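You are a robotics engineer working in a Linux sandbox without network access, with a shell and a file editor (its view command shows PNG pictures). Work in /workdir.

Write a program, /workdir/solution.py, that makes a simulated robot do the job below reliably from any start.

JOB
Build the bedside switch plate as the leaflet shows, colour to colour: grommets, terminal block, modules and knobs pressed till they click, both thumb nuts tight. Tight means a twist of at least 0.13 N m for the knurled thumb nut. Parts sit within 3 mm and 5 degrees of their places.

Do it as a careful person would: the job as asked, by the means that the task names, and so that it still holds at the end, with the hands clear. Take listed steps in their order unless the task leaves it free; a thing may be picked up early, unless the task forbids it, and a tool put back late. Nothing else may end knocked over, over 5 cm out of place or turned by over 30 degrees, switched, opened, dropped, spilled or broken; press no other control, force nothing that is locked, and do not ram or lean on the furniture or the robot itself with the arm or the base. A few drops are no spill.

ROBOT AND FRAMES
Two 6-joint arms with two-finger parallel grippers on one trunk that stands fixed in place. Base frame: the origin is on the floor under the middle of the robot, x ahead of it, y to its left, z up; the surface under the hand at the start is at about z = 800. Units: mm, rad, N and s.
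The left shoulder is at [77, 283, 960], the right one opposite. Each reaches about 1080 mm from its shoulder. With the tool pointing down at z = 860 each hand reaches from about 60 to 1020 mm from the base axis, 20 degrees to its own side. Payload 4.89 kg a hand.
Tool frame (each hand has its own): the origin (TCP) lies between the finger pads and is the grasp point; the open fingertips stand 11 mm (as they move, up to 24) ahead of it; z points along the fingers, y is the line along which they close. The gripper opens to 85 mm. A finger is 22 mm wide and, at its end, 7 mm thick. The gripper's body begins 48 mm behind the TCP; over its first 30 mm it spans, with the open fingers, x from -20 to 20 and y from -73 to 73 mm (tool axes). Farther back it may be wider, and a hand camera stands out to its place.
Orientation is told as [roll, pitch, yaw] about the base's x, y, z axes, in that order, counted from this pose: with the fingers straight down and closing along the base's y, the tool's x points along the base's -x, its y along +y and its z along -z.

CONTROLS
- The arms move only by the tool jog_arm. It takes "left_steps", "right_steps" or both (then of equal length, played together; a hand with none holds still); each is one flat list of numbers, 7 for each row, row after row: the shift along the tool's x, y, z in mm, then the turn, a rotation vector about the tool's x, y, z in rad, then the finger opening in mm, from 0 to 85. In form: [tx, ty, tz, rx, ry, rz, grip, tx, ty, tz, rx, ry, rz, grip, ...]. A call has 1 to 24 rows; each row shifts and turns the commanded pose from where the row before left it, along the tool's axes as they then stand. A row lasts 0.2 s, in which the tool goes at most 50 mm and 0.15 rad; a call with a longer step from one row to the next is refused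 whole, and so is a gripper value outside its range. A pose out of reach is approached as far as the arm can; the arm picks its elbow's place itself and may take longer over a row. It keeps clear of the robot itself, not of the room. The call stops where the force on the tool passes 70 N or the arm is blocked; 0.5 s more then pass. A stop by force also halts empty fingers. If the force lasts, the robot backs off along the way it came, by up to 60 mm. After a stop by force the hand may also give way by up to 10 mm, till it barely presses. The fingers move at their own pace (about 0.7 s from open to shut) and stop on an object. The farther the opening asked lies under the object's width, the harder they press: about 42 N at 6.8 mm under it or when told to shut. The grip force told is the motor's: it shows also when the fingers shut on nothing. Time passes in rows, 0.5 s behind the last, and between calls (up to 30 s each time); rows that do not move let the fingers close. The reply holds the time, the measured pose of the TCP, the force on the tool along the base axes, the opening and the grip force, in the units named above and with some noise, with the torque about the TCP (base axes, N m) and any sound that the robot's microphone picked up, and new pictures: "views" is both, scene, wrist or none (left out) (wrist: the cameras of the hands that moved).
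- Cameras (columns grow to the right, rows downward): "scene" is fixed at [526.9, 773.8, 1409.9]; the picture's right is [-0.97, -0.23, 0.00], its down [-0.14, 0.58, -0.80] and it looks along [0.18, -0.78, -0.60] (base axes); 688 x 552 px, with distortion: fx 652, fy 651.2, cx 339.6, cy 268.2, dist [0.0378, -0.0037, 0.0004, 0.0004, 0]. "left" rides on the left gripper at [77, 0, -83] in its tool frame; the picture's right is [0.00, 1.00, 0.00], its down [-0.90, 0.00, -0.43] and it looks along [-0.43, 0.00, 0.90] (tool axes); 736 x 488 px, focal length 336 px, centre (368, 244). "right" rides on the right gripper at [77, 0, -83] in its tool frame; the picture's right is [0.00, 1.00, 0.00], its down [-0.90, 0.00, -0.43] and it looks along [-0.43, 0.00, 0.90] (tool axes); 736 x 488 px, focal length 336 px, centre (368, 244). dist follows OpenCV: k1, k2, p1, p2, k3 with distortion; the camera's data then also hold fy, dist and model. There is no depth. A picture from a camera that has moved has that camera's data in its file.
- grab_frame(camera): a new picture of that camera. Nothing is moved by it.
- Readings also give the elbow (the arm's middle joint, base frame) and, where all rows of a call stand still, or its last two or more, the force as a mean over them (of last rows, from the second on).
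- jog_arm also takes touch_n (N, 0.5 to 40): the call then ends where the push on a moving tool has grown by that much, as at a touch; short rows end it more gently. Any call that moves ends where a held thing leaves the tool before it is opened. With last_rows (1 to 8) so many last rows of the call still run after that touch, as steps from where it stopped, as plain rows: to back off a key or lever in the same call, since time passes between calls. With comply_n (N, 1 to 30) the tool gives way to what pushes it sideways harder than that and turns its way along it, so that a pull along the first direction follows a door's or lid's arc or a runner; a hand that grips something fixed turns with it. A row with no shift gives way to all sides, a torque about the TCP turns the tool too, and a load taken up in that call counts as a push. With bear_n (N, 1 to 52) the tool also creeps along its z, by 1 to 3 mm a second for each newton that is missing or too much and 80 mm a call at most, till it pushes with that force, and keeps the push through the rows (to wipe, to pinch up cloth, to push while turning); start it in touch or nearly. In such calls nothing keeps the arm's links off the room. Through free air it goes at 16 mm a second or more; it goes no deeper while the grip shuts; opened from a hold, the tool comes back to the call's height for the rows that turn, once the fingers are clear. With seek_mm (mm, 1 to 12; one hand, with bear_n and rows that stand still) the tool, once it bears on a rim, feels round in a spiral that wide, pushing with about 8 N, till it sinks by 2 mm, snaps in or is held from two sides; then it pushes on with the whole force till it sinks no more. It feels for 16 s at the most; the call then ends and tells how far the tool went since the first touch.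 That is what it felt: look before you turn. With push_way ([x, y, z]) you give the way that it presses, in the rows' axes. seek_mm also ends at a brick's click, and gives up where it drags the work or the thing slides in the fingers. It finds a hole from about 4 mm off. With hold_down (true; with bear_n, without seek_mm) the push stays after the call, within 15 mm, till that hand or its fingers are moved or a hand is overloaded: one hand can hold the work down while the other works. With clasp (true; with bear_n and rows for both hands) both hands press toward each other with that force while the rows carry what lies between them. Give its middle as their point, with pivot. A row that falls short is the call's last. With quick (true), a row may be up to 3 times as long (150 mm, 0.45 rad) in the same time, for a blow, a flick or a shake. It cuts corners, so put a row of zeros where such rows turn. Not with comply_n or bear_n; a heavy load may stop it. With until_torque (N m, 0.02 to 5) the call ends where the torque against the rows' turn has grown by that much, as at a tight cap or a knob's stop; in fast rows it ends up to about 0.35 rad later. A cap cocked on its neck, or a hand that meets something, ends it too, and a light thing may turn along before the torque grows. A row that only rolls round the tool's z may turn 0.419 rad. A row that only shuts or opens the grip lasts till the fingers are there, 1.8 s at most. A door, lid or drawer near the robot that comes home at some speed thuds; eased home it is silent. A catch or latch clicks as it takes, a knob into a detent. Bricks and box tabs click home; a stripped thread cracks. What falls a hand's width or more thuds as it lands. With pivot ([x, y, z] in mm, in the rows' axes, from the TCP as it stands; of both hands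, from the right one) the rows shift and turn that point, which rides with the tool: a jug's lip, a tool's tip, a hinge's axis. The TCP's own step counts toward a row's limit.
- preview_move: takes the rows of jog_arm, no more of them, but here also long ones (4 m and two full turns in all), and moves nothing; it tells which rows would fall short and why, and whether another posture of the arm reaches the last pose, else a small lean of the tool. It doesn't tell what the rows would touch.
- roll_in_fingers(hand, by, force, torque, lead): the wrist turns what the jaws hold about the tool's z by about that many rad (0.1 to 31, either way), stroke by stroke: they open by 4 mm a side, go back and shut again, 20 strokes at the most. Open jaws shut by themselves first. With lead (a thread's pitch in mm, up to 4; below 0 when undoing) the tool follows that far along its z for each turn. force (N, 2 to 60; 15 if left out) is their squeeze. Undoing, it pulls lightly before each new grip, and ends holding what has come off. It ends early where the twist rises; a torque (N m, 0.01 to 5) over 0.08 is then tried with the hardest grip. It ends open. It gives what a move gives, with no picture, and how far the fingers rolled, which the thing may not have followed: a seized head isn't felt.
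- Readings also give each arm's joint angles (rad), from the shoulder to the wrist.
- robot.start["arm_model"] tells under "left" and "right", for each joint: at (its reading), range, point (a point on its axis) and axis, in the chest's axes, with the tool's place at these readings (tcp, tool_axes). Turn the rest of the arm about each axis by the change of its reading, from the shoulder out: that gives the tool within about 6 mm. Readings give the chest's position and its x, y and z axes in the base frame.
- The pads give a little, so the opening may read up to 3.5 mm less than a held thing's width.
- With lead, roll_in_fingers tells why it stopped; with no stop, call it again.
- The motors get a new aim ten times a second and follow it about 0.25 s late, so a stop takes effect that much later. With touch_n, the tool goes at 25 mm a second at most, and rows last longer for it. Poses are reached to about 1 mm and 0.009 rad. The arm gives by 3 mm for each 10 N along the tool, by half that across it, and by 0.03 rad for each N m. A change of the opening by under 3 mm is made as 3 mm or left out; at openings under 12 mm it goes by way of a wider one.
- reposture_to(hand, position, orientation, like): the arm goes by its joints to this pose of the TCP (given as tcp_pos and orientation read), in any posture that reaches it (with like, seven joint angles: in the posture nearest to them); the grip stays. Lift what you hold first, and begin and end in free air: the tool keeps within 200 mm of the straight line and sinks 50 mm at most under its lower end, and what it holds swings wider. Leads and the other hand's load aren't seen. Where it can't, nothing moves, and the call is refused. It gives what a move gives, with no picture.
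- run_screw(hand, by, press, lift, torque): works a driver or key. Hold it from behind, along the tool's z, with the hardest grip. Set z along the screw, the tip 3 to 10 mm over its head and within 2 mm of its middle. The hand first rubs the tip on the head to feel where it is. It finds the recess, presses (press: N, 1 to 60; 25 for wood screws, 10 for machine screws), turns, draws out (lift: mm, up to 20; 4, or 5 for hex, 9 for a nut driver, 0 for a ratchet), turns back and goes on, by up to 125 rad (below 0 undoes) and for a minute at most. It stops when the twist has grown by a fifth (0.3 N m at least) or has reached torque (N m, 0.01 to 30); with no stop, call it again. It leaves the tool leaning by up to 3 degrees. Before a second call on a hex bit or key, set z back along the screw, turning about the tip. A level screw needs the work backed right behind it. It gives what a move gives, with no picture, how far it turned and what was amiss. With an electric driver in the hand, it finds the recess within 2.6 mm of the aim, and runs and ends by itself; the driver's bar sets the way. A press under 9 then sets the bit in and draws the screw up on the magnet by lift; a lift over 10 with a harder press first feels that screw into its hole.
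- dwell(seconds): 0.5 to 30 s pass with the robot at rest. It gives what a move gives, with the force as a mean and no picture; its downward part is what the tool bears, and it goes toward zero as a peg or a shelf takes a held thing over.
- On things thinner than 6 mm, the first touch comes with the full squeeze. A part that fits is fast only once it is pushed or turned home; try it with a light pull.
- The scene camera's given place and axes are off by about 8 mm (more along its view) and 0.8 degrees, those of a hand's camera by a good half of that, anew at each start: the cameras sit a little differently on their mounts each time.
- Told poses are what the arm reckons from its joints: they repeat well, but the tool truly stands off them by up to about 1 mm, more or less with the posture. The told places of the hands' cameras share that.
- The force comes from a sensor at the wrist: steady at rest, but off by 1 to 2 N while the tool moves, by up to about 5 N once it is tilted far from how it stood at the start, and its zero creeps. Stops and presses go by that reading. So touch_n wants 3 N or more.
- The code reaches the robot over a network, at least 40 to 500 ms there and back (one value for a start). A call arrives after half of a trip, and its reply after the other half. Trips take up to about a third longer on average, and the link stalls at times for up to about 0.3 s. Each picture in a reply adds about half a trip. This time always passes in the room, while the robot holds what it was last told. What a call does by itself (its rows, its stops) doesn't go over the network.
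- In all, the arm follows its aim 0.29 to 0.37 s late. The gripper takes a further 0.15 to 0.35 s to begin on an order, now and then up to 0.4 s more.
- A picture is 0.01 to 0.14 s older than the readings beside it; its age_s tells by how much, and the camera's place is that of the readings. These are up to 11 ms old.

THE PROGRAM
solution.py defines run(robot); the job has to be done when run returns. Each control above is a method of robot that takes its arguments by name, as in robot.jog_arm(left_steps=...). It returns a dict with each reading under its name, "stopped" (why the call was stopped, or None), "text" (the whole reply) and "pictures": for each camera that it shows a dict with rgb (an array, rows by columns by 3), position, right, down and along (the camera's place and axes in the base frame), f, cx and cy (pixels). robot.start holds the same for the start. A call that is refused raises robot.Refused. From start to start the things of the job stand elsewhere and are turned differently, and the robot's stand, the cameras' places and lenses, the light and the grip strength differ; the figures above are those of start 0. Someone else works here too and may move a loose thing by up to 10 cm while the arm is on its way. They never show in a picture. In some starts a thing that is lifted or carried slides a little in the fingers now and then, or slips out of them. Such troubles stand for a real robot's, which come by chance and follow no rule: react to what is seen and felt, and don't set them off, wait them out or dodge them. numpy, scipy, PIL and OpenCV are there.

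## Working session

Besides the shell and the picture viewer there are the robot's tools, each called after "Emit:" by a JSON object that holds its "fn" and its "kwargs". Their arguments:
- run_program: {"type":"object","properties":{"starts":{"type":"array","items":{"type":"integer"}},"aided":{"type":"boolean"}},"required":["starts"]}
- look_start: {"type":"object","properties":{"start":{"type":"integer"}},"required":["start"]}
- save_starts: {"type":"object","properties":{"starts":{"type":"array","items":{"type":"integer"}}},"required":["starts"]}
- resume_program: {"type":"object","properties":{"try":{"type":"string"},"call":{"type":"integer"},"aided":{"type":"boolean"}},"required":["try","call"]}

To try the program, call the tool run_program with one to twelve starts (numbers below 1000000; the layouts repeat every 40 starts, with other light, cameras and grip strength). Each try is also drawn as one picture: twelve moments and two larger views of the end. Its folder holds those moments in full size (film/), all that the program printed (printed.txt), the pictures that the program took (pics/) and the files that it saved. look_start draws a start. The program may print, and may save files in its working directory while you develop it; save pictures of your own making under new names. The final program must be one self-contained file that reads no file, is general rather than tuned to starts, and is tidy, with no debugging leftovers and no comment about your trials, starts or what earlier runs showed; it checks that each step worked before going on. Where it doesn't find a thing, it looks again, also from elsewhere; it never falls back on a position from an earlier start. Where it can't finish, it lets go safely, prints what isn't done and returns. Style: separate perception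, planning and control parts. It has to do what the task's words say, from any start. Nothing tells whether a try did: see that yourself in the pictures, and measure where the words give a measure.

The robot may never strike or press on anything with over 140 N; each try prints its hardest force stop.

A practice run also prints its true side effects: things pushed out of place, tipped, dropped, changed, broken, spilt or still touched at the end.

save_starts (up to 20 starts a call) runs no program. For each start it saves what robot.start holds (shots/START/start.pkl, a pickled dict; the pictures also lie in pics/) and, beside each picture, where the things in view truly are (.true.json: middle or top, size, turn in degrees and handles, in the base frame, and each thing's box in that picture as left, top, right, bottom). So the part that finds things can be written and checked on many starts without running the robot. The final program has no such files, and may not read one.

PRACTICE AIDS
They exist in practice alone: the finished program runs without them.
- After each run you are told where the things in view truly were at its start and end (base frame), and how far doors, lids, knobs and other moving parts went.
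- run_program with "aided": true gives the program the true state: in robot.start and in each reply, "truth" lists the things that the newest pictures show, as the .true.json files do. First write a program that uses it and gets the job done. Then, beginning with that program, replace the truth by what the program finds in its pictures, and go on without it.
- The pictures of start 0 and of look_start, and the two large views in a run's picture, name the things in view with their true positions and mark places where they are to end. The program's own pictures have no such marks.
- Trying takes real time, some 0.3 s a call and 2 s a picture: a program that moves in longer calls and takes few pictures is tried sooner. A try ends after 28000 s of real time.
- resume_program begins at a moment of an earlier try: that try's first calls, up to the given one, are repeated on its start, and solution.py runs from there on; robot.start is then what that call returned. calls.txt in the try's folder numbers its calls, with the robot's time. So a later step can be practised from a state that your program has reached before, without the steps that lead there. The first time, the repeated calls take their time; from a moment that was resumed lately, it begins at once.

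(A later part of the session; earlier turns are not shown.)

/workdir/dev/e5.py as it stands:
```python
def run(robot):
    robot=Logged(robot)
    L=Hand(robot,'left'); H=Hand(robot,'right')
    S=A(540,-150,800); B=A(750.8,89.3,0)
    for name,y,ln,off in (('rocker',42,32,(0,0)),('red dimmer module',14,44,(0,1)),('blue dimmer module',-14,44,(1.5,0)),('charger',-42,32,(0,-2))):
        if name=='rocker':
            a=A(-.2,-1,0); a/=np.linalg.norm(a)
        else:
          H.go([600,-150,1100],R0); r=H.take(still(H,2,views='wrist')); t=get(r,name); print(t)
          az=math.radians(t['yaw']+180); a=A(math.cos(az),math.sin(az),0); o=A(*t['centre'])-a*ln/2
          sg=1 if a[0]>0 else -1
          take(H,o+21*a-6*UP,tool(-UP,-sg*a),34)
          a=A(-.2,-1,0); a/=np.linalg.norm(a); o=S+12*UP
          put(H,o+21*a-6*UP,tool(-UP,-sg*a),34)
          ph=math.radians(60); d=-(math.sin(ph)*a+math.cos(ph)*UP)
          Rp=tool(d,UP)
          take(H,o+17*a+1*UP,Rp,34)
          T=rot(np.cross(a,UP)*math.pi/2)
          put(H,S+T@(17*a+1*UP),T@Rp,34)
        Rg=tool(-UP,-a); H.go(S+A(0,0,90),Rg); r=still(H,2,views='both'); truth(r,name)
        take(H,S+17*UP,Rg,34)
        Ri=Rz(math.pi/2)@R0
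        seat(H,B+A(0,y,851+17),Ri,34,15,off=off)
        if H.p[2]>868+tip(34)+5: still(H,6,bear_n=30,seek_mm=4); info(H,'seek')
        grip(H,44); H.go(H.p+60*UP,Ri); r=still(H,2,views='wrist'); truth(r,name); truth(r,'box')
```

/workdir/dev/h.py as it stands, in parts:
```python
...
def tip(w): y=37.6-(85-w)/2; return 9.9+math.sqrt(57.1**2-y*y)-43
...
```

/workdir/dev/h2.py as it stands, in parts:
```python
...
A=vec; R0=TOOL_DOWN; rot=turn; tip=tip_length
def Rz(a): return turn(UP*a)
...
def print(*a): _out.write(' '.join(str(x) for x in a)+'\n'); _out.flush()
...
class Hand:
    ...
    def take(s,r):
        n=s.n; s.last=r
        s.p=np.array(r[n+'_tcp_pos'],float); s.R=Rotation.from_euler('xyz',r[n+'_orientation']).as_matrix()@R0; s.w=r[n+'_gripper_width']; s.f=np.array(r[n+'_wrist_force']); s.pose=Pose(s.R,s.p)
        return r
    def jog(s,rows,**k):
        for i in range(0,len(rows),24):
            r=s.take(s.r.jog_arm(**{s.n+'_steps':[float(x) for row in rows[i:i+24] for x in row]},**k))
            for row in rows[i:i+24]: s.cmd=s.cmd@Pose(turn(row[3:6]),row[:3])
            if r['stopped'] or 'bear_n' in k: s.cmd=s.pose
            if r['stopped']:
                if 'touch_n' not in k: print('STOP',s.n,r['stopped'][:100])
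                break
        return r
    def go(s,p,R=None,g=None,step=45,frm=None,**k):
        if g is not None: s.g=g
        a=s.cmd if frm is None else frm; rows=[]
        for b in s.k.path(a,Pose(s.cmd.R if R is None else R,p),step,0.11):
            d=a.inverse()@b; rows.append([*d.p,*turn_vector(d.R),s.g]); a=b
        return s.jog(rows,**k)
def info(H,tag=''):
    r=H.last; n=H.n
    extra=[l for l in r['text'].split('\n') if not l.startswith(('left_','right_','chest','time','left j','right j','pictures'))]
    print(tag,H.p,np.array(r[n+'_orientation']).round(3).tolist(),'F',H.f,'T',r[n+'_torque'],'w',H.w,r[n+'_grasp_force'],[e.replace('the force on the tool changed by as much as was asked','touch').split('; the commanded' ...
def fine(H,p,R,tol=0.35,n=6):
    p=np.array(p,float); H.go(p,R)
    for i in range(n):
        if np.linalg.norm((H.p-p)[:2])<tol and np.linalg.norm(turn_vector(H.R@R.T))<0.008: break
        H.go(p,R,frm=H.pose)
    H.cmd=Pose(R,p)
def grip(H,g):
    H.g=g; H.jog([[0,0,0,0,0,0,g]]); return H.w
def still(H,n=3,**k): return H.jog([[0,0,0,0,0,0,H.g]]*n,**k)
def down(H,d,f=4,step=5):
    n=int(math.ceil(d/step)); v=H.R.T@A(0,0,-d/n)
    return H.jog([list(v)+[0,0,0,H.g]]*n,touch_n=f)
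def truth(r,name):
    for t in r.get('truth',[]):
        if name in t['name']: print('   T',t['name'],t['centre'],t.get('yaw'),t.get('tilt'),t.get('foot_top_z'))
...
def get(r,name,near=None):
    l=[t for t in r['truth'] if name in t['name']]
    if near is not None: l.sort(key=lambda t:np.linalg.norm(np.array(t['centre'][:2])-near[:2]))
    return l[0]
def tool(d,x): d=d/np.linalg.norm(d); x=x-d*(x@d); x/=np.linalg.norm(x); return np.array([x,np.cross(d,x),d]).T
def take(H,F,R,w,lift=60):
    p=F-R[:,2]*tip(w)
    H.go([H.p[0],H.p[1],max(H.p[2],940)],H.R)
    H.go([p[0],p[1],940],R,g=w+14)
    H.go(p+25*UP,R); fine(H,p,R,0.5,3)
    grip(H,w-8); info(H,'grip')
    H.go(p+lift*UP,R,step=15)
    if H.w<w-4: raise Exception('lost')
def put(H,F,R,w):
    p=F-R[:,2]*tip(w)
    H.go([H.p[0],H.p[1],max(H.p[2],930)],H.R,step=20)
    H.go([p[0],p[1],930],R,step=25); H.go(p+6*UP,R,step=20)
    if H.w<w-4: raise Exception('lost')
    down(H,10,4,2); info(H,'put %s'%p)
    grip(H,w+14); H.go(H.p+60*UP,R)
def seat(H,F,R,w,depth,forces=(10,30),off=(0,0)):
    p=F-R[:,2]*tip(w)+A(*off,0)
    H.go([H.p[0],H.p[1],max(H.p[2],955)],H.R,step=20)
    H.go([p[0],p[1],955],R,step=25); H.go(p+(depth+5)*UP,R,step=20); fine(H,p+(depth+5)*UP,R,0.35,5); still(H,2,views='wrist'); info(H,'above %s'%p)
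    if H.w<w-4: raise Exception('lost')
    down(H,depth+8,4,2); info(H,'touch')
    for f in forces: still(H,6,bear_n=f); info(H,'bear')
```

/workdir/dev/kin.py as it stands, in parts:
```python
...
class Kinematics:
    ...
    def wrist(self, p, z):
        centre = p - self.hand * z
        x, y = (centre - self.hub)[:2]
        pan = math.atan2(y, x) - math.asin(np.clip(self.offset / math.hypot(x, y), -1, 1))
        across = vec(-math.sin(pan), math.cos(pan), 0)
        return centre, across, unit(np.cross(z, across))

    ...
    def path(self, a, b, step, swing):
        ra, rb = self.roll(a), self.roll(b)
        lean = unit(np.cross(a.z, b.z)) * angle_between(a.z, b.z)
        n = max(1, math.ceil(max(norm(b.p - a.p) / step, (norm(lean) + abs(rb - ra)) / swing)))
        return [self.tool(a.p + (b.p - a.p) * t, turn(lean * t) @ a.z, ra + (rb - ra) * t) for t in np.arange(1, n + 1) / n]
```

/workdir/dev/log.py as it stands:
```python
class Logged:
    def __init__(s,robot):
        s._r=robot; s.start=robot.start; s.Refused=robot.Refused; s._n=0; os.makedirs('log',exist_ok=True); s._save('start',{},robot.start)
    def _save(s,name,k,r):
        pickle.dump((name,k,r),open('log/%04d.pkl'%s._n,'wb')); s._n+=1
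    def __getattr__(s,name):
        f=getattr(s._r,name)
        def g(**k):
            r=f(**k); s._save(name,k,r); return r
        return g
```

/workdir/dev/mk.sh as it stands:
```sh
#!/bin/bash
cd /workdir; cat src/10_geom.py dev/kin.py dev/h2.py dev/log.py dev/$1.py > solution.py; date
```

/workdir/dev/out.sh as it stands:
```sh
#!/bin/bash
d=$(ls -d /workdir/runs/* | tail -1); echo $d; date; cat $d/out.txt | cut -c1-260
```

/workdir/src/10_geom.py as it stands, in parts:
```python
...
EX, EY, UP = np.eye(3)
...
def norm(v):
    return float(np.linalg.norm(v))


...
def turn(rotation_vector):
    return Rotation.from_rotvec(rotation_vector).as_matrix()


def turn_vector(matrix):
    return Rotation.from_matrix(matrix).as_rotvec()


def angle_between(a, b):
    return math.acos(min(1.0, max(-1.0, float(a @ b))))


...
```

View /workdir/runs/010_start0/film.png

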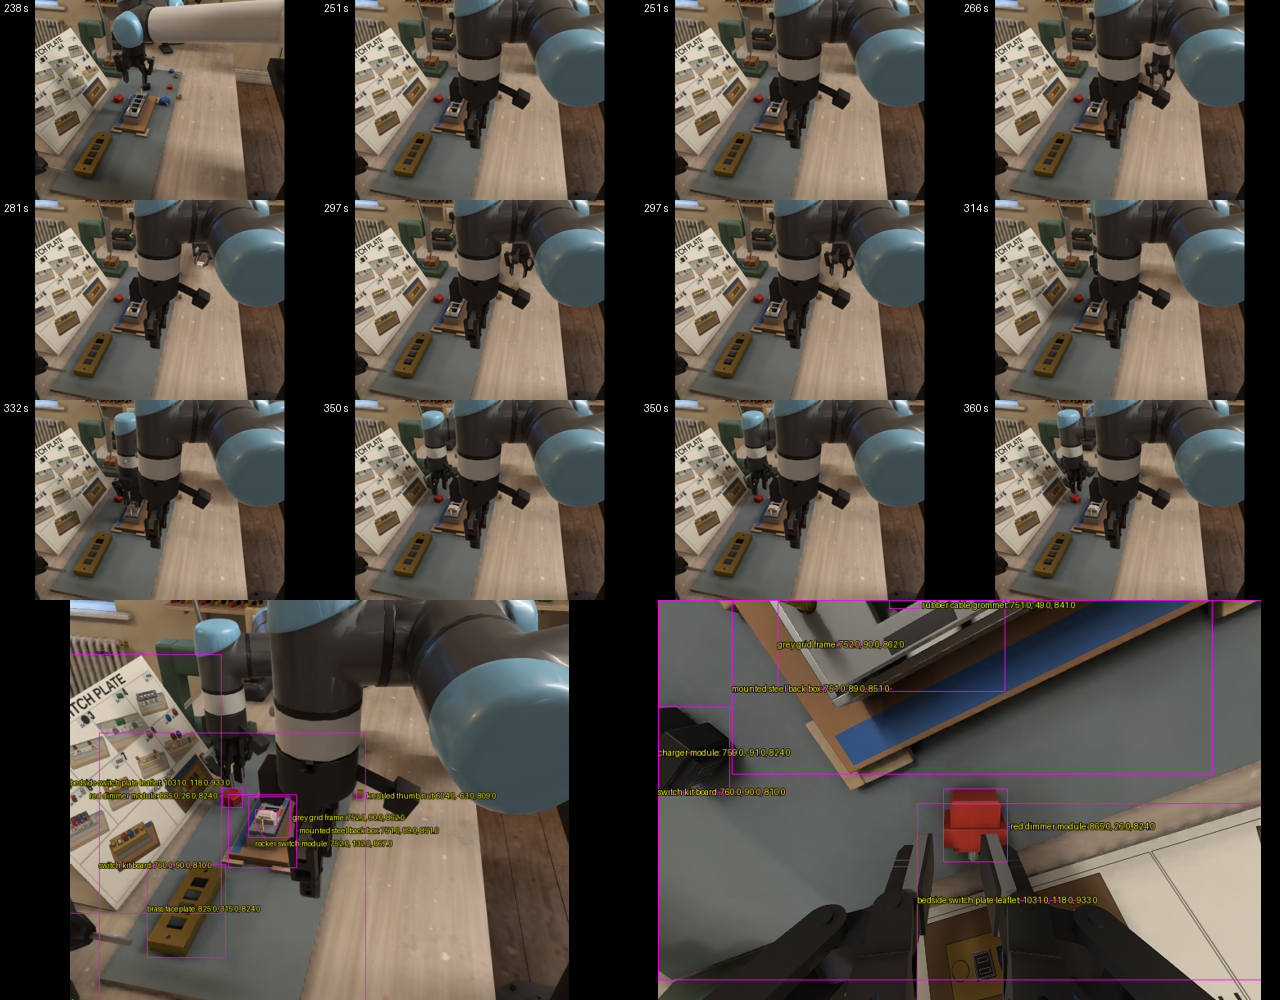

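```bash
cd /workdir; python3 - <<'E'
s=open('/workdir/dev/h2.py').read()
s=s.replace("if r['stopped'] or 'bear_n' in k: s.cmd=s.pose","if r['stopped'] or 'bear_n' in k or norm(s.cmd.p-s.p)>2.5 or norm(turn_vector(s.cmd.R@s.R.T))>0.02: s.cmd=s.pose")
s=s.replace("H.go([p[0],p[1],940],R,g=w+14)","H.go([p[0],p[1],940],R,g=w+14); H.go(p+45*UP,R)")
s=s.replace("def still(H,n=3,**k)","def still(H,n=3,**k)")
open('/workdir/dev/h2.py','w').write(s)
s=open('/workdir/dev/e5.py').read()
s=s.replace("(('rocker',42,32,(0,0)),(","((")
s=s.replace("take(H,S+17*UP,Rg,34)","t=get(r,name); az=math.radians(t['yaw']); a=A(math.cos(az),math.sin(az),0); Rg=tool(-UP,a*np.sign(a[1])); take(H,A(*t['centre'][:2],817),Rg,34)")
s=s.replace("B=A(750.8,89.3,0)","B=A(751.5,89.7,0)")
s+='''
    H.go([560,-300,1000],R0)
    Ri=Rz(-math.pi/2)@R0; B=A(751.2,89.4,0)
    take(L,A(825,315,822),Ri,56,lift=100)
    seat(L,B+A(0,0,858+10),Ri,56,36,forces=(8,),off=(0,0))
    if L.p[2]>868+tip(56)+3: still(L,6,bear_n=10,seek_mm=4); info(L,'seek')
    grip(L,66); L.go(L.p+60*UP,Ri); r=still(L,2,views='wrist'); truth(r,'plate'); truth(r,'box')
    L.go([560,400,1050],R0)
'''
open('/workdir/dev/e5.py','w').write(s)
E
dev/mk.sh e5
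```

```text
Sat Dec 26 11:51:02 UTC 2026
```

Emit:
{"fn": "resume_program", "kwargs": {"try": "010_start0", "call": 195, "aided": true}}

```text
start 0: the program crashed; ended at 509 s after 84 calls; force stops 0; side effects: none; picture: runs/011_start0/film.png
truly, at the start (base frame, mm): grey grid frame middle [730.0, 315.0, 816.0], turned -90.0 degrees; brass faceplate middle [825.0, 315.0, 824.0], turned -90.0 degrees; rubber cable grommet middle [660.0, 245.0, 820.0], turned -90.0 degrees; rubber cable grommet middle [670.0, 329.0, 820.0], turned -89.0 degrees; earth terminal block middle [659.0, 377.0, 819.0], turned -91.0 degrees; rocker switch module middle [774.0, -259.0, 824.0], turned 103.0 degrees; red dimmer module middle [856.0, 21.0, 824.0], turned 155.0 degrees; blue dimmer module middle [656.0, 4.0, 824.0], turned -54.0 degrees; charger module middle [759.0, -91.0, 824.0], turned -164.0 degrees; knurled thumb nut middle [604.0, -63.0, 809.0], turned 90.0 degrees; red dimmer knob middle [657.0, -113.0, 820.0], turned 7.0 degrees; knurled thumb nut middle [645.0, -213.0, 819.0], turned -135.0 degrees; blue dimmer knob middle [673.0, -255.0, 820.0], turned -131.0 degrees; glue gun switch middle [750.0, -520.0, 949.0], turned to -8.0 degrees (shut -8.0, open 8.0); glue gun trigger middle [741.0, -505.0, 885.0], slid to -0.0 (shut 0.0, open 12.0); arbor press ram middle [975.0, -230.0, 990.0], slid to -0.0 (shut 0.0, open 40.0)
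truly, at the end (base frame, mm): grey grid frame middle [752.0, 89.0, 862.0], turned -90.0 degrees; brass faceplate middle [825.0, 315.0, 824.0], turned -90.0 degrees; rubber cable grommet middle [751.0, 49.0, 841.0], turned -62.0 degrees; earth terminal block middle [751.0, 89.0, 841.0], turned -90.0 degrees; rocker switch module middle [752.0, 131.0, 867.0], turned -90.0 degrees; red dimmer module middle [752.0, 103.0, 873.0], turned -90.0 degrees; blue dimmer module middle [512.0, -237.0, 812.0], turned 103.0 degrees; knurled thumb nut middle [604.0, -63.0, 809.0], turned 90.0 degrees; red dimmer knob middle [657.0, -113.0, 820.0], turned 7.0 degrees; knurled thumb nut middle [645.0, -213.0, 819.0], turned -135.0 degrees; blue dimmer knob middle [673.0, -255.0, 820.0], turned -131.0 degrees; drill driver chuck middle [837.0, 510.0, 1007.0], turned to -0.0 degrees (shut 0.0, open 360.0); mounted steel back box middle [751.0, 89.0, 851.0], turned -90.0 degrees; switch kit board middle [760.0, 90.0, 810.0], turned -90.0 degrees; drill driver middle [945.0, 510.0, 944.0], turned 90.0 degrees; drill driver battery release button middle [906.0, 510.0, 838.0], slid to -0.0 (shut 0.0, open 4.0)
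truly, parts that move: glue gun switch turns from -8 (shut) to 8 (open) degrees: -8 at the start, -8 to -8 on the way, -8 at the end; glue gun trigger slides from 0 (shut) to 12 (open) mm: -0 at the start, -0 to -0 on the way, -0 at the end; arbor press ram slides from 0 (shut) to 40 (open) mm: -0 at the start, -0 to -0 on the way, -0 at the end; drill driver chuck turns from 0 (shut) to 360 (open) degrees: -0 at the start, -0 to -0 on the way, -0 at the end; drill driver battery release button slides from 0 (shut) to 4 (open) mm: -0 at the start, -0 to -0 on the way, -0 at the end; fluted dowel slides from 0 (shut) to 25 (open) mm: 0 at the start, 0 to 0 on the way, 0 at the end
Traceback (most recent call last):
  File "solution.py", line 241, in run
    put(H,S+T@(17*a+1*UP),T@Rp,34)
    ~~~^^^^^^^^^^^^^^^^^^^^^^^^^^^
  File "solution.py", line 203, in put
    if H.w<w-4: raise Exception('lost')
                ^^^^^^^^^^^^^^^^^^^^^^^
Exception: lost
```

```bash
/workdir/dev/out.sh
```

```text
/workdir/runs/011_start0
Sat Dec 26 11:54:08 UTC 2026
{'name': 'red dimmer module', 'centre': [856.0, 21.0, 824.0], 'size': [24.0, 34.0, 44.0], 'yaw': 155.0, 'tilt': 90, 'foot_top_z': [812.0, 836.0]}
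grip [855.3  21.2 840. ] [0.0, 0.0, -0.441] F [ 0.3 -0.2  0.9] T [0.02, 0.03, 0.0] w 34.1 40.9 []
put [ 535.88 -170.59  828.8 ] [ 536.2 -171.4  828.5] [-0.004, -0.002, -1.766] F [0.4 0.4 1.7] T [-0.08, 0.05, 0.0] w 34.1 41.3 ['stopped in row 5 (right hand): touch']
grip [ 533.  -186.5  824.1] [-0.002, 1.054, -1.768] F [-0.3  2.3  1.6] T [-0.34, -0.03, -0.07] w 34.1 41.0 []
put [ 542.43 -137.84  836.75] [ 542.3 -138.4  837.7] [0.001, -0.515, -1.764] F [0.3 0.4 1.1] T [0.0, 0.02, 0.01] w 34.1 40.7 ['stopped in row 5 (right hand): touch']
   T red dimmer module [541.0, -151.0, 822.0] 79.0 0 [800.0, 844.0]
grip [ 541.4 -150.8  839.8] [-0.002, 0.002, -1.761] F [-0.3 -0.3  0.9] T [0.02, -0.07, 0.0] w 34.1 40.6 []
above [751.5 104.7 890.8] [751.3 103.8 910. ] [-0.002, 0.0, 1.569] F [0.5 0.7 0.4] T [-0.11, 0.06, -0.01] w 34.1 41.2 []
touch [751.6 104.6 891.8] [-0.002, 0.0, 1.569] F [0.1 1.6 2.9] T [-0.27, 0.07, 0.0] w 34.1 40.7 ['stopped in row 12 (right hand): touch']
bear [751.6 104.7 891.6] [-0.003, 0.0, 1.569] F [-0.9  1.  10.8] T [-0.31, 0.12, 0.01] w 34.1 41.4 []
bear [751.2 104.7 890.5] [-0.003, 0.0, 1.569] F [-3.6 -1.4 28.9] T [-0.33, 0.32, 0.01] w 34.1 41.6 ['heard: snap']
   T red dimmer module [752.0, 103.0, 873.0] -90.0 0 [851.0, 895.0]
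   T mounted steel back box [751.0, 89.0, 851.0] -90.0 0 [812.0, 891.0]
{'name': 'blue dimmer module', 'centre': [656.0, 4.0, 824.0], 'size': [24.0, 34.0, 44.0], 'yaw': -54.0, 'tilt': 90, 'foot_top_z': [812.0, 836.0]}
grip [656.3   4.  841.9] [0.0, -0.007, -0.941] F [0.7 0.5 3.4] T [-0.01, 0.08, 0.01] w 34.1 41.3 []
put [ 535.88 -170.59  828.8 ] [ 536.4 -170.6  830.3] [-0.004, 0.003, 1.374] F [-0.3  0.1  1.7] T [-0.02, -0.06, 0.01] w 34.1 40.9 ['stopped in row 5 (right hand): touch']
grip [ 532.9 -186.2  824.3] [-0.011, 1.045, -1.775] F [-0.1  2.1  1.4] T [-0.32, -0.02, -0.04] w 34.1 41.0 []
STOP right stopped in row 5 (right hand): the held thing left the tool; the commanded pose is now the measured 
```

```bash
cd /workdir; tail -1 runs/011_start0/calls.txt; python3 - <<'E'
s=open('/workdir/dev/e5.py').read()
s=s.replace("(('red dimmer module',14,44,(0,1)),(","((")
s=s.replace("H.go([600,-150,1100],R0); r=","H.go([520,-150,1050],R0,g=60); r=")
open('/workdir/dev/e5.py','w').write(s)
s=open('/workdir/dev/h2.py').read()
s=s.replace("""    H.go([H.p[0],H.p[1],max(H.p[2],930)],H.R,step=20)
    H.go([p[0],p[1],930],R,step=25); H.go(p+6*UP,R,step=20)""","""    H.go([p[0],p[1],H.p[2]],R,step=25); H.go(p+6*UP,R,step=20)""")
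open('/workdir/dev/h2.py','w').write(s)
E
dev/mk.sh e5
```

```text
279 508.4 s jog_arm
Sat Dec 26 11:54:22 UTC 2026
```

Emit:
{"fn": "resume_program", "kwargs": {"try": "011_start0", "call": 279, "aided": true}}

```text
start 0: the program crashed; ended at 603 s after 45 calls; force stops 0; side effects: none; picture: runs/012_start0/film.png
truly, at the start (base frame, mm): grey grid frame middle [730.0, 315.0, 816.0], turned -90.0 degrees; brass faceplate middle [825.0, 315.0, 824.0], turned -90.0 degrees; rubber cable grommet middle [660.0, 245.0, 820.0], turned -90.0 degrees; rubber cable grommet middle [670.0, 329.0, 820.0], turned -89.0 degrees; earth terminal block middle [659.0, 377.0, 819.0], turned -91.0 degrees; rocker switch module middle [774.0, -259.0, 824.0], turned 103.0 degrees; red dimmer module middle [856.0, 21.0, 824.0], turned 155.0 degrees; blue dimmer module middle [656.0, 4.0, 824.0], turned -54.0 degrees; charger module middle [759.0, -91.0, 824.0], turned -164.0 degrees; knurled thumb nut middle [604.0, -63.0, 809.0], turned 90.0 degrees; red dimmer knob middle [657.0, -113.0, 820.0], turned 7.0 degrees; knurled thumb nut middle [645.0, -213.0, 819.0], turned -135.0 degrees; blue dimmer knob middle [673.0, -255.0, 820.0], turned -131.0 degrees; glue gun switch middle [750.0, -520.0, 949.0], turned to -8.0 degrees (shut -8.0, open 8.0); glue gun trigger middle [741.0, -505.0, 885.0], slid to -0.0 (shut 0.0, open 12.0); arbor press ram middle [975.0, -230.0, 990.0], slid to -0.0 (shut 0.0, open 40.0)
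truly, at the end (base frame, mm): grey grid frame middle [752.0, 89.0, 862.0], turned -90.0 degrees; brass faceplate middle [825.0, 315.0, 824.0], turned -90.0 degrees; rubber cable grommet middle [751.0, 49.0, 841.0], turned -62.0 degrees; earth terminal block middle [751.0, 89.0, 841.0], turned -90.0 degrees; rocker switch module middle [752.0, 131.0, 867.0], turned -90.0 degrees; red dimmer module middle [752.0, 95.0, 879.0], turned -90.0 degrees; blue dimmer module middle [550.0, -141.0, 822.0], turned 88.0 degrees; knurled thumb nut middle [604.0, -63.0, 809.0], turned 90.0 degrees; mounted steel back box middle [751.0, 89.0, 851.0], turned -90.0 degrees; switch kit board middle [760.0, 90.0, 810.0], turned -90.0 degrees; drill driver chuck middle [837.0, 510.0, 1007.0], turned to -0.0 degrees (shut 0.0, open 360.0); bedside switch plate leaflet middle [1031.0, 118.0, 933.0], turned -93.0 degrees; fluted dowel middle [975.0, -230.0, 882.0], slid to 0.0 (shut 0.0, open 25.0); drill driver middle [945.0, 510.0, 944.0], turned 90.0 degrees; dowel joint block middle [975.0, -230.0, 850.0], turned -90.0 degrees; arbor press ram middle [975.0, -230.0, 990.0], slid to -0.0 (shut 0.0, open 40.0)
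truly, parts that move: glue gun switch turns from -8 (shut) to 8 (open) degrees: -8 at the start, -8 to -8 on the way, -8 at the end; glue gun trigger slides from 0 (shut) to 12 (open) mm: -0 at the start, -0 to -0 on the way, -0 at the end; arbor press ram slides from 0 (shut) to 40 (open) mm: -0 at the start, -0 to -0 on the way, -0 at the end; drill driver chuck turns from 0 (shut) to 360 (open) degrees: -0 at the start, -0 to -0 on the way, -0 at the end; drill driver battery release button slides from 0 (shut) to 4 (open) mm: -0 at the start, -0 to -0 on the way, -0 at the end; fluted dowel slides from 0 (shut) to 25 (open) mm: 0 at the start, 0 to 0 on the way, 0 at the end; arbor press lever turns from 0 (shut) to 100 (open) degrees: -0 at the start, -0 to -0 on the way, -0 at the end
Traceback (most recent call last):
  File "solution.py", line 244, in run
    seat(H,B+A(0,y,851+17),Ri,34,15,off=off)
    ~~~~^^^^^^^^^^^^^^^^^^^^^^^^^^^^^^^^^^^^
  File "solution.py", line 209, in seat
    if H.w<w-4: raise Exception('lost')
                ^^^^^^^^^^^^^^^^^^^^^^^
Exception: lost
```

```bash
/workdir/dev/out.sh
```

```text
/workdir/runs/012_start0
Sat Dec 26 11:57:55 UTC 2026
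{'name': 'blue dimmer module', 'centre': [402.0, -176.0, 812.0], 'size': [24.0, 34.0, 44.0], 'yaw': 51.0, 'tilt': 90, 'foot_top_z': [800.0, 824.0]}
grip [ 402.5 -175.7  828.5] [-0.002, 0.002, 0.89] F [0.  0.  1.6] T [-0.01, -0.02, 0.01] w 34.1 41.6 []
put [ 535.88 -170.59  828.8 ] [ 536.2 -171.2  828.7] [-0.004, 0.0, 1.37] F [-0.6  0.6  1.2] T [-0.1, -0.1, 0.01] w 34.1 41.1 ['stopped in row 5 (right hand): touch']
grip [ 532.8 -186.2  824.5] [-0.008, 1.047, -1.773] F [0.2 1.4 1.2] T [-0.24, 0.0, 0.02] w 34.1 40.9 []
put [ 542.43 -137.84  836.75] [ 542.7 -137.6  835.9] [-0.003, -0.527, -1.761] F [-0.1 -0.3  1.1] T [0.1, 0.0, 0.01] w 34.1 41.2 ['stopped in row 5 (right hand): touch']
   T blue dimmer module [541.0, -151.0, 822.0] 79.0 0 [800.0, 844.0]
grip [ 540.8 -151.3  839.7] [-0.002, 0.002, -1.763] F [0.4 1.1 1.2] T [-0.14, 0.04, 0.01] w 34.1 41.0 []
STOP right stopped in row 4 (right hand): the held thing left the tool; the commanded pose is now the measured 
above [753.   75.7 890.8] [753.3  75.7 911.2] [0.002, -0.005, 1.569] F [-0.1  0.1  1.5] T [-0.03, -0.05, 0.0] w 26.0 0.0 []
```

```bash
cd /workdir
cat > dev/e6.py <<'E'
def run(robot):
    robot=Logged(robot)
    L=Hand(robot,'left'); H=Hand(robot,'right')
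    Ri=Rz(-math.pi/2)@R0; B=A(700,40,0)
    take(L,A(680,265,813),Ri,46,lift=80)
    seat(L,B+A(0,0,858+1),Ri,46,36,forces=(6,),off=(1.2,0))
    if L.p[2]>859+tip(46)+3: still(L,6,bear_n=10,seek_mm=4); info(L,'seek')
    grip(L,56); L.go(L.p+60*UP,Ri); r=still(L,2,views='wrist'); truth(r,'frame'); truth(r,'box')
    take(L,A(775,265,822),Ri,56,lift=100)
    seat(L,B+A(0,0,858+10),Ri,56,36,forces=(6,),off=(0,2.))
    if L.p[2]>868+tip(56)+3: still(L,6,bear_n=10,seek_mm=4); info(L,'seek')
    grip(L,66); L.go(L.p+60*UP,Ri); r=still(L,2,views='wrist'); truth(r,'plate'); truth(r,'box')
    B=A(*get(r,'box')['centre'][:2],0)
    L.go([560,400,1050],R0)
    for c,y,off in (((594,-298),-68,(0,0)),((794,-302),68,(1.5,0))):
        take(H,A(*c,815),R0,19)
        seat(H,B+A(0,y,882+3),R0,19,11,forces=(5,),off=off); r=still(H,2,views='wrist'); truth(r,'nut')
        for i in range(3):
            r=H.take(robot.roll_in_fingers(hand='right',by=(6.3,31,31)[i],force=15,torque=0.2,lead=1.0)); H.cmd=H.pose; info(H,'roll'); H.g=min(85,H.w)
            r=still(H,2,views='wrist'); truth(r,'nut')
        H.go(H.p+60*UP,H.R); r=still(H,2,views='wrist'); truth(r,'nut')
E
dev/mk.sh e6
```

```text
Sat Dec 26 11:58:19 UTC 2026
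```

Emit:
{"fn": "run_program", "kwargs": {"starts": [2], "aided": true}}

```text
start 2: the program crashed; ended at 71 s after 44 calls; force stops 0; side effects: none; picture: runs/013_start2/film.png
truly, at the start (base frame, mm): grey grid frame middle [680.0, 265.0, 816.0], turned -90.0 degrees; brass faceplate middle [775.0, 265.0, 824.0], turned -90.0 degrees; rubber cable grommet middle [610.0, 195.0, 820.0], turned -90.0 degrees; rubber cable grommet middle [610.0, 245.0, 820.0], turned -90.0 degrees; earth terminal block middle [628.0, 307.0, 819.0], turned -113.0 degrees; rocker switch module middle [702.0, -330.0, 820.0], turned -101.0 degrees; red dimmer module middle [837.0, -91.0, 824.0], turned 178.0 degrees; blue dimmer module middle [584.0, -85.0, 824.0], turned 140.0 degrees; charger module middle [732.0, -114.0, 824.0], turned -13.0 degrees; knurled thumb nut middle [794.0, -302.0, 819.0], turned 150.0 degrees; red dimmer knob middle [678.0, -228.0, 820.0], turned -84.0 degrees; knurled thumb nut middle [594.0, -298.0, 819.0], turned -59.0 degrees; blue dimmer knob middle [637.0, -173.0, 820.0], turned 29.0 degrees; mounted steel back box middle [700.0, 40.0, 851.0], turned -90.0 degrees; switch kit board middle [710.0, 40.0, 810.0], turned -90.0 degrees; drill driver chuck middle [787.0, 460.0, 1007.0], turned to -0.0 degrees (shut 0.0, open 360.0)
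truly, at the end (base frame, mm): grey grid frame middle [701.0, 40.0, 862.0], turned -90.0 degrees; brass faceplate middle [700.0, 42.0, 870.0], turned -90.0 degrees; rubber cable grommet middle [610.0, 195.0, 820.0], turned -90.0 degrees; rubber cable grommet middle [610.0, 245.0, 820.0], turned -90.0 degrees; earth terminal block middle [628.0, 307.0, 819.0], turned -113.0 degrees; rocker switch module middle [702.0, -330.0, 820.0], turned -101.0 degrees; red dimmer module middle [837.0, -91.0, 824.0], turned 178.0 degrees; blue dimmer module middle [584.0, -85.0, 824.0], turned 140.0 degrees; charger module middle [732.0, -114.0, 824.0], turned -13.0 degrees; knurled thumb nut middle [794.0, -302.0, 819.0], turned 150.0 degrees; red dimmer knob middle [678.0, -228.0, 820.0], turned -84.0 degrees; knurled thumb nut middle [594.0, -298.0, 819.0], turned -59.0 degrees; blue dimmer knob middle [637.0, -173.0, 820.0], turned 29.0 degrees; mounted steel back box middle [700.0, 41.0, 851.0], turned -90.0 degrees; switch kit board middle [710.0, 40.0, 810.0], turned -90.0 degrees; bedside switch plate leaflet middle [977.0, 58.0, 933.0], turned -93.0 degrees
truly, parts that move: drill driver chuck turns from 0 (shut) to 360 (open) degrees: -0 at the start, -0 to -0 on the way, -0 at the end; drill driver battery release button slides from 0 (shut) to 4 (open) mm: -0 at the start, -0 to -0 on the way, -0 at the end; laser level switch turns from -8 (shut) to 8 (open) degrees: -8 at the start, -8 to -8 on the way, -8 at the end
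Traceback (most recent call last):
  File "solution.py", line 235, in run
    L.go([560,400,1050],R0)
    ~~~~^^^^^^^^^^^^^^^^^^^
  File "solution.py", line 158, in go
    return s.jog(rows,**k)
           ~~~~~^^^^^^^^^^
  File "solution.py", line 146, in jog
    r=s.take(s.r.jog_arm(**{s.n+'_steps':[float(x) for row in rows[i:i+24] for x in row]},**k))
             ~~~~~~~~~~~^^^^^^^^^^^^^^^^^^^^^^^^^^^^^^^^^^^^^^^^^^^^^^^^^^^^^^^^^^^^^^^^^^^^^^
  File "solution.py", line 220, in g
    r=f(**k); s._save(name,k,r); return r
Refused: row 1 steps farther than a row can; nothing moved
```

```bash
cd /workdir; d=$(ls -d runs/* | tail -1); cut -c1-600 $d/out.txt
```

```text
grip [680.1 265.1 834.3] [0.0, 0.002, -1.571] F [ 0.1  0.6 -0.7] T [-0.08, 0.02, 0.01] w 46.1 27.5 []
above [701.2   40.   880.16] [701.   39.8 921.3] [0.0, -0.003, -1.571] F [0.2 0.8 0.1] T [-0.1, 0.04, 0.0] w 46.1 27.1 []
touch [701.6  39.9 880.3] [0.0, 0.0, -1.57] F [-0.1  0.1  0.3] T [0.01, -0.04, 0.01] w 46.1 27.1 ['stopped in row 22 (left hand): touch']
bear [701.6  39.9 880.3] [0.0, 0.0, -1.57] F [-1.3  0.8  6.1] T [0.01, 0.03, 0.02] w 46.1 27.3 []
   T grey grid frame [702.0, 39.0, 862.0] -90.0 0 [858.0, 866.0]
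   T mounted steel back box [701.0, 40.0, 851.0] -90.0 0 [812.0, 891.0]
grip [775.1 264.6 841.2] [0.0, 0.0, -1.57] F [-0.1  1.5  0.2] T [-0.14, 0.06, 0.04] w 56.0 27.7 []
above [700.    42.   887.22] [700.2  42.5 928.4] [0.0, 0.0, -1.579] F [ 0.3  0.5 -1.6] T [-0.06, 0.05, 0.0] w 56.0 27.4 []
touch [700.1  41.  898.5] [0.0, 0.0, -1.579] F [ 1.  -0.4  0.1] T [-0.09, 0.09, 0.02] w 56.0 27.8 ['stopped in row 18 (left hand): touch']
bear [700.   41.1 898.5] [0.004, 0.0, -1.579] F [ 0.7 -2.5  5.3] T [-0.06, 0.09, 0.03] w 56.0 27.4 []
STOP left stopped in row 6 (left hand): it sank and bears again, or is held from two sides; the commanded pose
seek [699.7  41.6 887. ] [0.0, 0.0, -1.578] F [0.  0.8 1.7] T [-0.06, 0.05, 0.05] w 56.0 27.9 ['the left tool went since the first touch: [-0.5, 0.5, -11.3]', 'stopped in row 6 (left hand): it sank and bears again, or is held from two sides']
   T brass faceplate [700.0, 42.0, 870.0] -90.0 0 [858.0, 882.0]
   T bedside switch plate leaflet [977.0, 58.0, 933.0] -93.0 0 [800.0, 1065.0]
   T mounted steel back box [700.0, 41.0, 851.0] -90.0 0 [812.0, 891.0]
```

```bash
cd /workdir; tail -1 runs/013_start2/calls.txt; python3 - <<'E'
s=open('/workdir/dev/kin.py').read()
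s=s.replace("(norm(lean) + abs(rb - ra)) / swing)","(norm(lean) + abs(rb - ra) + angle_between(self.wrist(a.p,a.z)[1],self.wrist(b.p,b.z)[1])) / swing)")
open('/workdir/dev/kin.py','w').write(s)
s=open('/workdir/dev/e6.py').read().split('\n')
i=[k for k,l in enumerate(s) if 'take(L,A(680' in l][0]; j=[k for k,l in enumerate(s) if "B=A(*get" in l][0]
s[i:j+1]=["    B=A(700.2,41,0)"]
open('/workdir/dev/e6.py','w').write('\n'.join(s))
E
dev/mk.sh e6
```

```text
43 70.9 s jog_arm
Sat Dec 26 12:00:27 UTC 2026
```

Emit:
{"fn": "resume_program", "kwargs": {"try": "013_start2", "call": 43, "aided": true}}

```text
start 2: the program ran to its end; ended at 467 s after 50 calls; force stops 0; side effects: none; picture: runs/014_start2/film.png
truly, at the start (base frame, mm): grey grid frame middle [680.0, 265.0, 816.0], turned -90.0 degrees; brass faceplate middle [775.0, 265.0, 824.0], turned -90.0 degrees; rubber cable grommet middle [610.0, 195.0, 820.0], turned -90.0 degrees; rubber cable grommet middle [610.0, 245.0, 820.0], turned -90.0 degrees; earth terminal block middle [628.0, 307.0, 819.0], turned -113.0 degrees; rocker switch module middle [702.0, -330.0, 820.0], turned -101.0 degrees; red dimmer module middle [837.0, -91.0, 824.0], turned 178.0 degrees; blue dimmer module middle [584.0, -85.0, 824.0], turned 140.0 degrees; charger module middle [732.0, -114.0, 824.0], turned -13.0 degrees; knurled thumb nut middle [794.0, -302.0, 819.0], turned 150.0 degrees; red dimmer knob middle [678.0, -228.0, 820.0], turned -84.0 degrees; knurled thumb nut middle [594.0, -298.0, 819.0], turned -59.0 degrees; blue dimmer knob middle [637.0, -173.0, 820.0], turned 29.0 degrees; mounted steel back box middle [700.0, 40.0, 851.0], turned -90.0 degrees; switch kit board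 middle [710.0, 40.0, 810.0], turned -90.0 degrees; drill driver chuck middle [787.0, 460.0, 1007.0], turned to -0.0 degrees (shut 0.0, open 360.0)
truly, at the end (base frame, mm): grey grid frame middle [701.0, 40.0, 862.0], turned -90.0 degrees; brass faceplate middle [699.0, 42.0, 870.0], turned -90.0 degrees; rubber cable grommet middle [610.0, 195.0, 820.0], turned -90.0 degrees; rubber cable grommet middle [610.0, 245.0, 820.0], turned -90.0 degrees; earth terminal block middle [628.0, 307.0, 819.0], turned -113.0 degrees; red dimmer module middle [837.0, -91.0, 824.0], turned 178.0 degrees; blue dimmer module middle [584.0, -85.0, 824.0], turned 140.0 degrees; charger module middle [732.0, -114.0, 824.0], turned -13.0 degrees; knurled thumb nut middle [700.0, 109.0, 889.0], turned 132.0 degrees; red dimmer knob middle [678.0, -228.0, 820.0], turned -84.0 degrees; knurled thumb nut middle [700.0, -27.0, 889.0], turned -71.0 degrees; blue dimmer knob middle [637.0, -173.0, 820.0], turned 29.0 degrees; mounted steel back box middle [700.0, 41.0, 851.0], turned -90.0 degrees; switch kit board middle [710.0, 40.0, 810.0], turned -90.0 degrees; drill driver chuck middle [787.0, 460.0, 1007.0], turned to -0.0 degrees (shut 0.0, open 360.0); bedside switch plate leaflet middle [977.0, 58.0, 933.0], turned -93.0 degrees
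truly, parts that move: drill driver chuck turns from 0 (shut) to 360 (open) degrees: -0 at the start, -0 to -0 on the way, -0 at the end; drill driver battery release button slides from 0 (shut) to 4 (open) mm: -0 at the start, -0 to -0 on the way, -0 at the end; laser level switch turns from -8 (shut) to 8 (open) degrees: -8 at the start, -8 to -8 on the way, -8 at the end; glue gun trigger slides from 0 (shut) to 12 (open) mm: -0 at the start, -0 to -0 on the way, -0 at the end; glue gun switch turns from -8 (shut) to 8 (open) degrees: -8 at the start, -8 to -8 on the way, -8 at the end; arbor press ram slides from 0 (shut) to 40 (open) mm: -0 at the start, -0 to -0 on the way, -0 at the end; fluted dowel slides from 0 (shut) to 25 (open) mm: 0 at the start, 0 to 0 on the way, 0 at the end
```

```bash
cd /workdir; d=$(ls -d runs/* | tail -1); cut -c1-600 $d/out.txt | grep -v -e '794.0, -302'
```

```text
grip [ 594.2 -297.7  838.9] [0.0, 0.002, 0.0] F [-0.1  0.   0.3] T [-0.01, -0.01, 0.01] w 18.9 22.5 []
above [700.2  -27.   908.91] [700.4 -27.  924.7] [-0.002, 0.0, 0.002] F [-0.2 -0.1  0.1] T [0.0, -0.02, 0.02] w 18.9 22.1 []
touch [700.7 -27.5 913. ] [-0.002, 0.0, 0.002] F [ 0.4 -0.3  0.8] T [-0.03, 0.04, 0.0] w 18.9 22.4 ['stopped in row 9 (right hand): touch']
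bear [700.7 -27.4 913. ] [-0.002, 0.0, 0.002] F [-0.2 -3.1  4.3] T [-0.06, 0.0, 0.01] w 18.9 22.1 []
   T knurled thumb nut [700.0, -27.0, 894.0] -59.0 0 [886.0, 901.0]
roll [700.8 -27.3 912.2] [0.003, -0.002, -0.011] F [-0.4  0.1 -0.1] T [-0.02, -0.05, 0.0] w 29.1 0.1 ['fingers rolled: 6.301', 'strokes: 4']
   T knurled thumb nut [700.0, -27.0, 893.0] -58.0 0 [886.0, 900.0]
roll [698.9 -27.9 910.3] [0.014, 0.016, -2.274] F [-0.1 -0.1 -0.1] T [0.01, -0.02, 0.0] w 28.8 0.0 ['fingers rolled: 17.977', 'strokes: 7']
   T knurled thumb nut [699.0, -27.0, 891.0] -4.0 0 [883.0, 898.0]
roll [699.6 -28.  909.5] [-0.005, -0.023, 0.574] F [0.2 0.1 0.1] T [-0.02, 0.03, -0.01] w 28.8 0.1 ['fingers rolled: 13.806', 'strokes: 7', 'stopped: the twist at the wrist rose to the torque asked for']
   T knurled thumb nut [699.0, -28.0, 889.0] -71.0 0 [882.0, 896.0]
   T knurled thumb nut [699.0, -28.0, 889.0] -71.0 0 [882.0, 896.0]
grip [ 794.2 -301.9  839.3] [0.0, -0.002, 0.004] F [0.2 0.1 0.3] T [-0.01, 0.03, 0.0] w 18.9 22.1 []
above [701.7  109.   908.91] [701.4 109.  925.3] [0.005, 0.0, 0.002] F [ 0.  -0.1  0.3] T [0.02, 0.01, 0.01] w 18.9 21.5 []
touch [701.3 108.9 916.9] [0.003, 0.0, 0.002] F [-0.1 -0.4  0.9] T [0.01, 0.01, 0.01] w 18.9 21.9 ['stopped in row 7 (right hand): touch']
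bear [701.2 108.7 916.6] [0.003, 0.0, 0.002] F [-0.9 -1.2  4. ] T [0.01, 0.01, 0.02] w 18.9 22.0 []
   T knurled thumb nut [701.0, 109.0, 896.0] 149.0 0 [889.0, 904.0]
   T knurled thumb nut [699.0, -28.0, 889.0] -71.0 0 [882.0, 896.0]
roll [701.  108.7 913.7] [0.005, -0.003, -0.017] F [ 0.1 -0.3  0.2] T [0.04, 0.01, 0.0] w 29.1 0.0 ['fingers rolled: 6.301', 'strokes: 4']
   T knurled thumb nut [701.0, 109.0, 893.0] 148.0 0 [886.0, 900.0]
   T knurled thumb nut [700.0, -27.0, 889.0] -71.0 0 [882.0, 896.0]
roll [700.5 109.1 911.7] [0.009, -0.009, -2.101] F [ 0.2 -0.3 -0.3] T [0.04, 0.04, -0.01] w 29.1 0.1 ['fingers rolled: 17.802', 'strokes: 7']
   T knurled thumb nut [700.0, 109.0, 891.0] -152.0 0 [883.0, 898.0]
   T knurled thumb nut [700.0, -27.0, 889.0] -71.0 0 [882.0, 896.0]
roll [700.2 108.8 910.1] [-0.012, -0.005, 0.414] F [0.2 0.1 0. ] T [-0.03, 0.02, -0.01] w 28.8 0.1 ['fingers rolled: 13.806', 'strokes: 7', 'stopped: the twist at the wrist rose to the torque asked for']
   T knurled thumb nut [700.0, 109.0, 889.0] 132.0 0 [882.0, 896.0]
   T knurled thumb nut [700.0, 109.0, 889.0] 132.0 0 [882.0, 896.0]
   T knurled thumb nut [700.0, -27.0, 889.0] -71.0 0 [882.0, 896.0]
```

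```bash
cd /workdir; sed -n '54,70p' runs/014_start2/calls.txt | tr '\n' ';'
cat > dev/e7.py <<'E'
def cam_pose(H,target,dist,az,el):
    R=Rz(az)@turn(EY*(0.444-el))@R0
    al=R@A(-.43,0,.903); c=A(*target)-al*dist
    return c-R@A(77,0,-83),R
def shot(H,target,dist,az,el):
    p,R=cam_pose(H,target,dist,az,el)
    H.go(p,R); return H.r.grab_frame(camera=H.n)
def run(robot):
    robot=Logged(robot)
    L=Hand(robot,'left'); H=Hand(robot,'right')
    T={t['name']:t for t in robot.start['truth']}
    r=shot(L,(750,150,812),400,0,0.3)
    T.update({t['name']:t for t in r['truth']})
    r=shot(L,(750,50,812),400,0,0.3)
    T.update({t['name']:t for t in r['truth']})
    B=A(*T['mounted steel back box']['centre']); B[2]=840
    print(B)
    for h,sg in ((L,1),(H,-1)):
        for az,el,d in ((0,0.25,220),(1.3,.44,200),(-1.3,.44,200),(0,.7,230)):
            shot(h,B,d,az,el)
        for y in ((0,200) if sg>0 else (0,-170,-320)):
            shot(h,B+A(10,y,-28),300,0,0.35)
        h.go([550,450*sg,1100],R0)
E
dev/mk.sh e7
```

```text
54 89.7 s jog_arm;55 90.7 s jog_arm;56 91.7 s jog_arm;57 92.7 s jog_arm;58 93.9 s jog_arm;59 96.5 s jog_arm;60 98.5 s jog_arm;61 99.7 s jog_arm;62 129.2 s roll_in_fingers;63 130.4 s jog_arm;64 195.7 s roll_in_fingers;65 196.9 s jog_arm;66 266.7 s roll_in_fingers;67 267.9 s jog_arm;68 269.1 s jog_arm;69 270.3 s jog_arm;70 271.4 s jog_arm;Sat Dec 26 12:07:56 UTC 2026
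```

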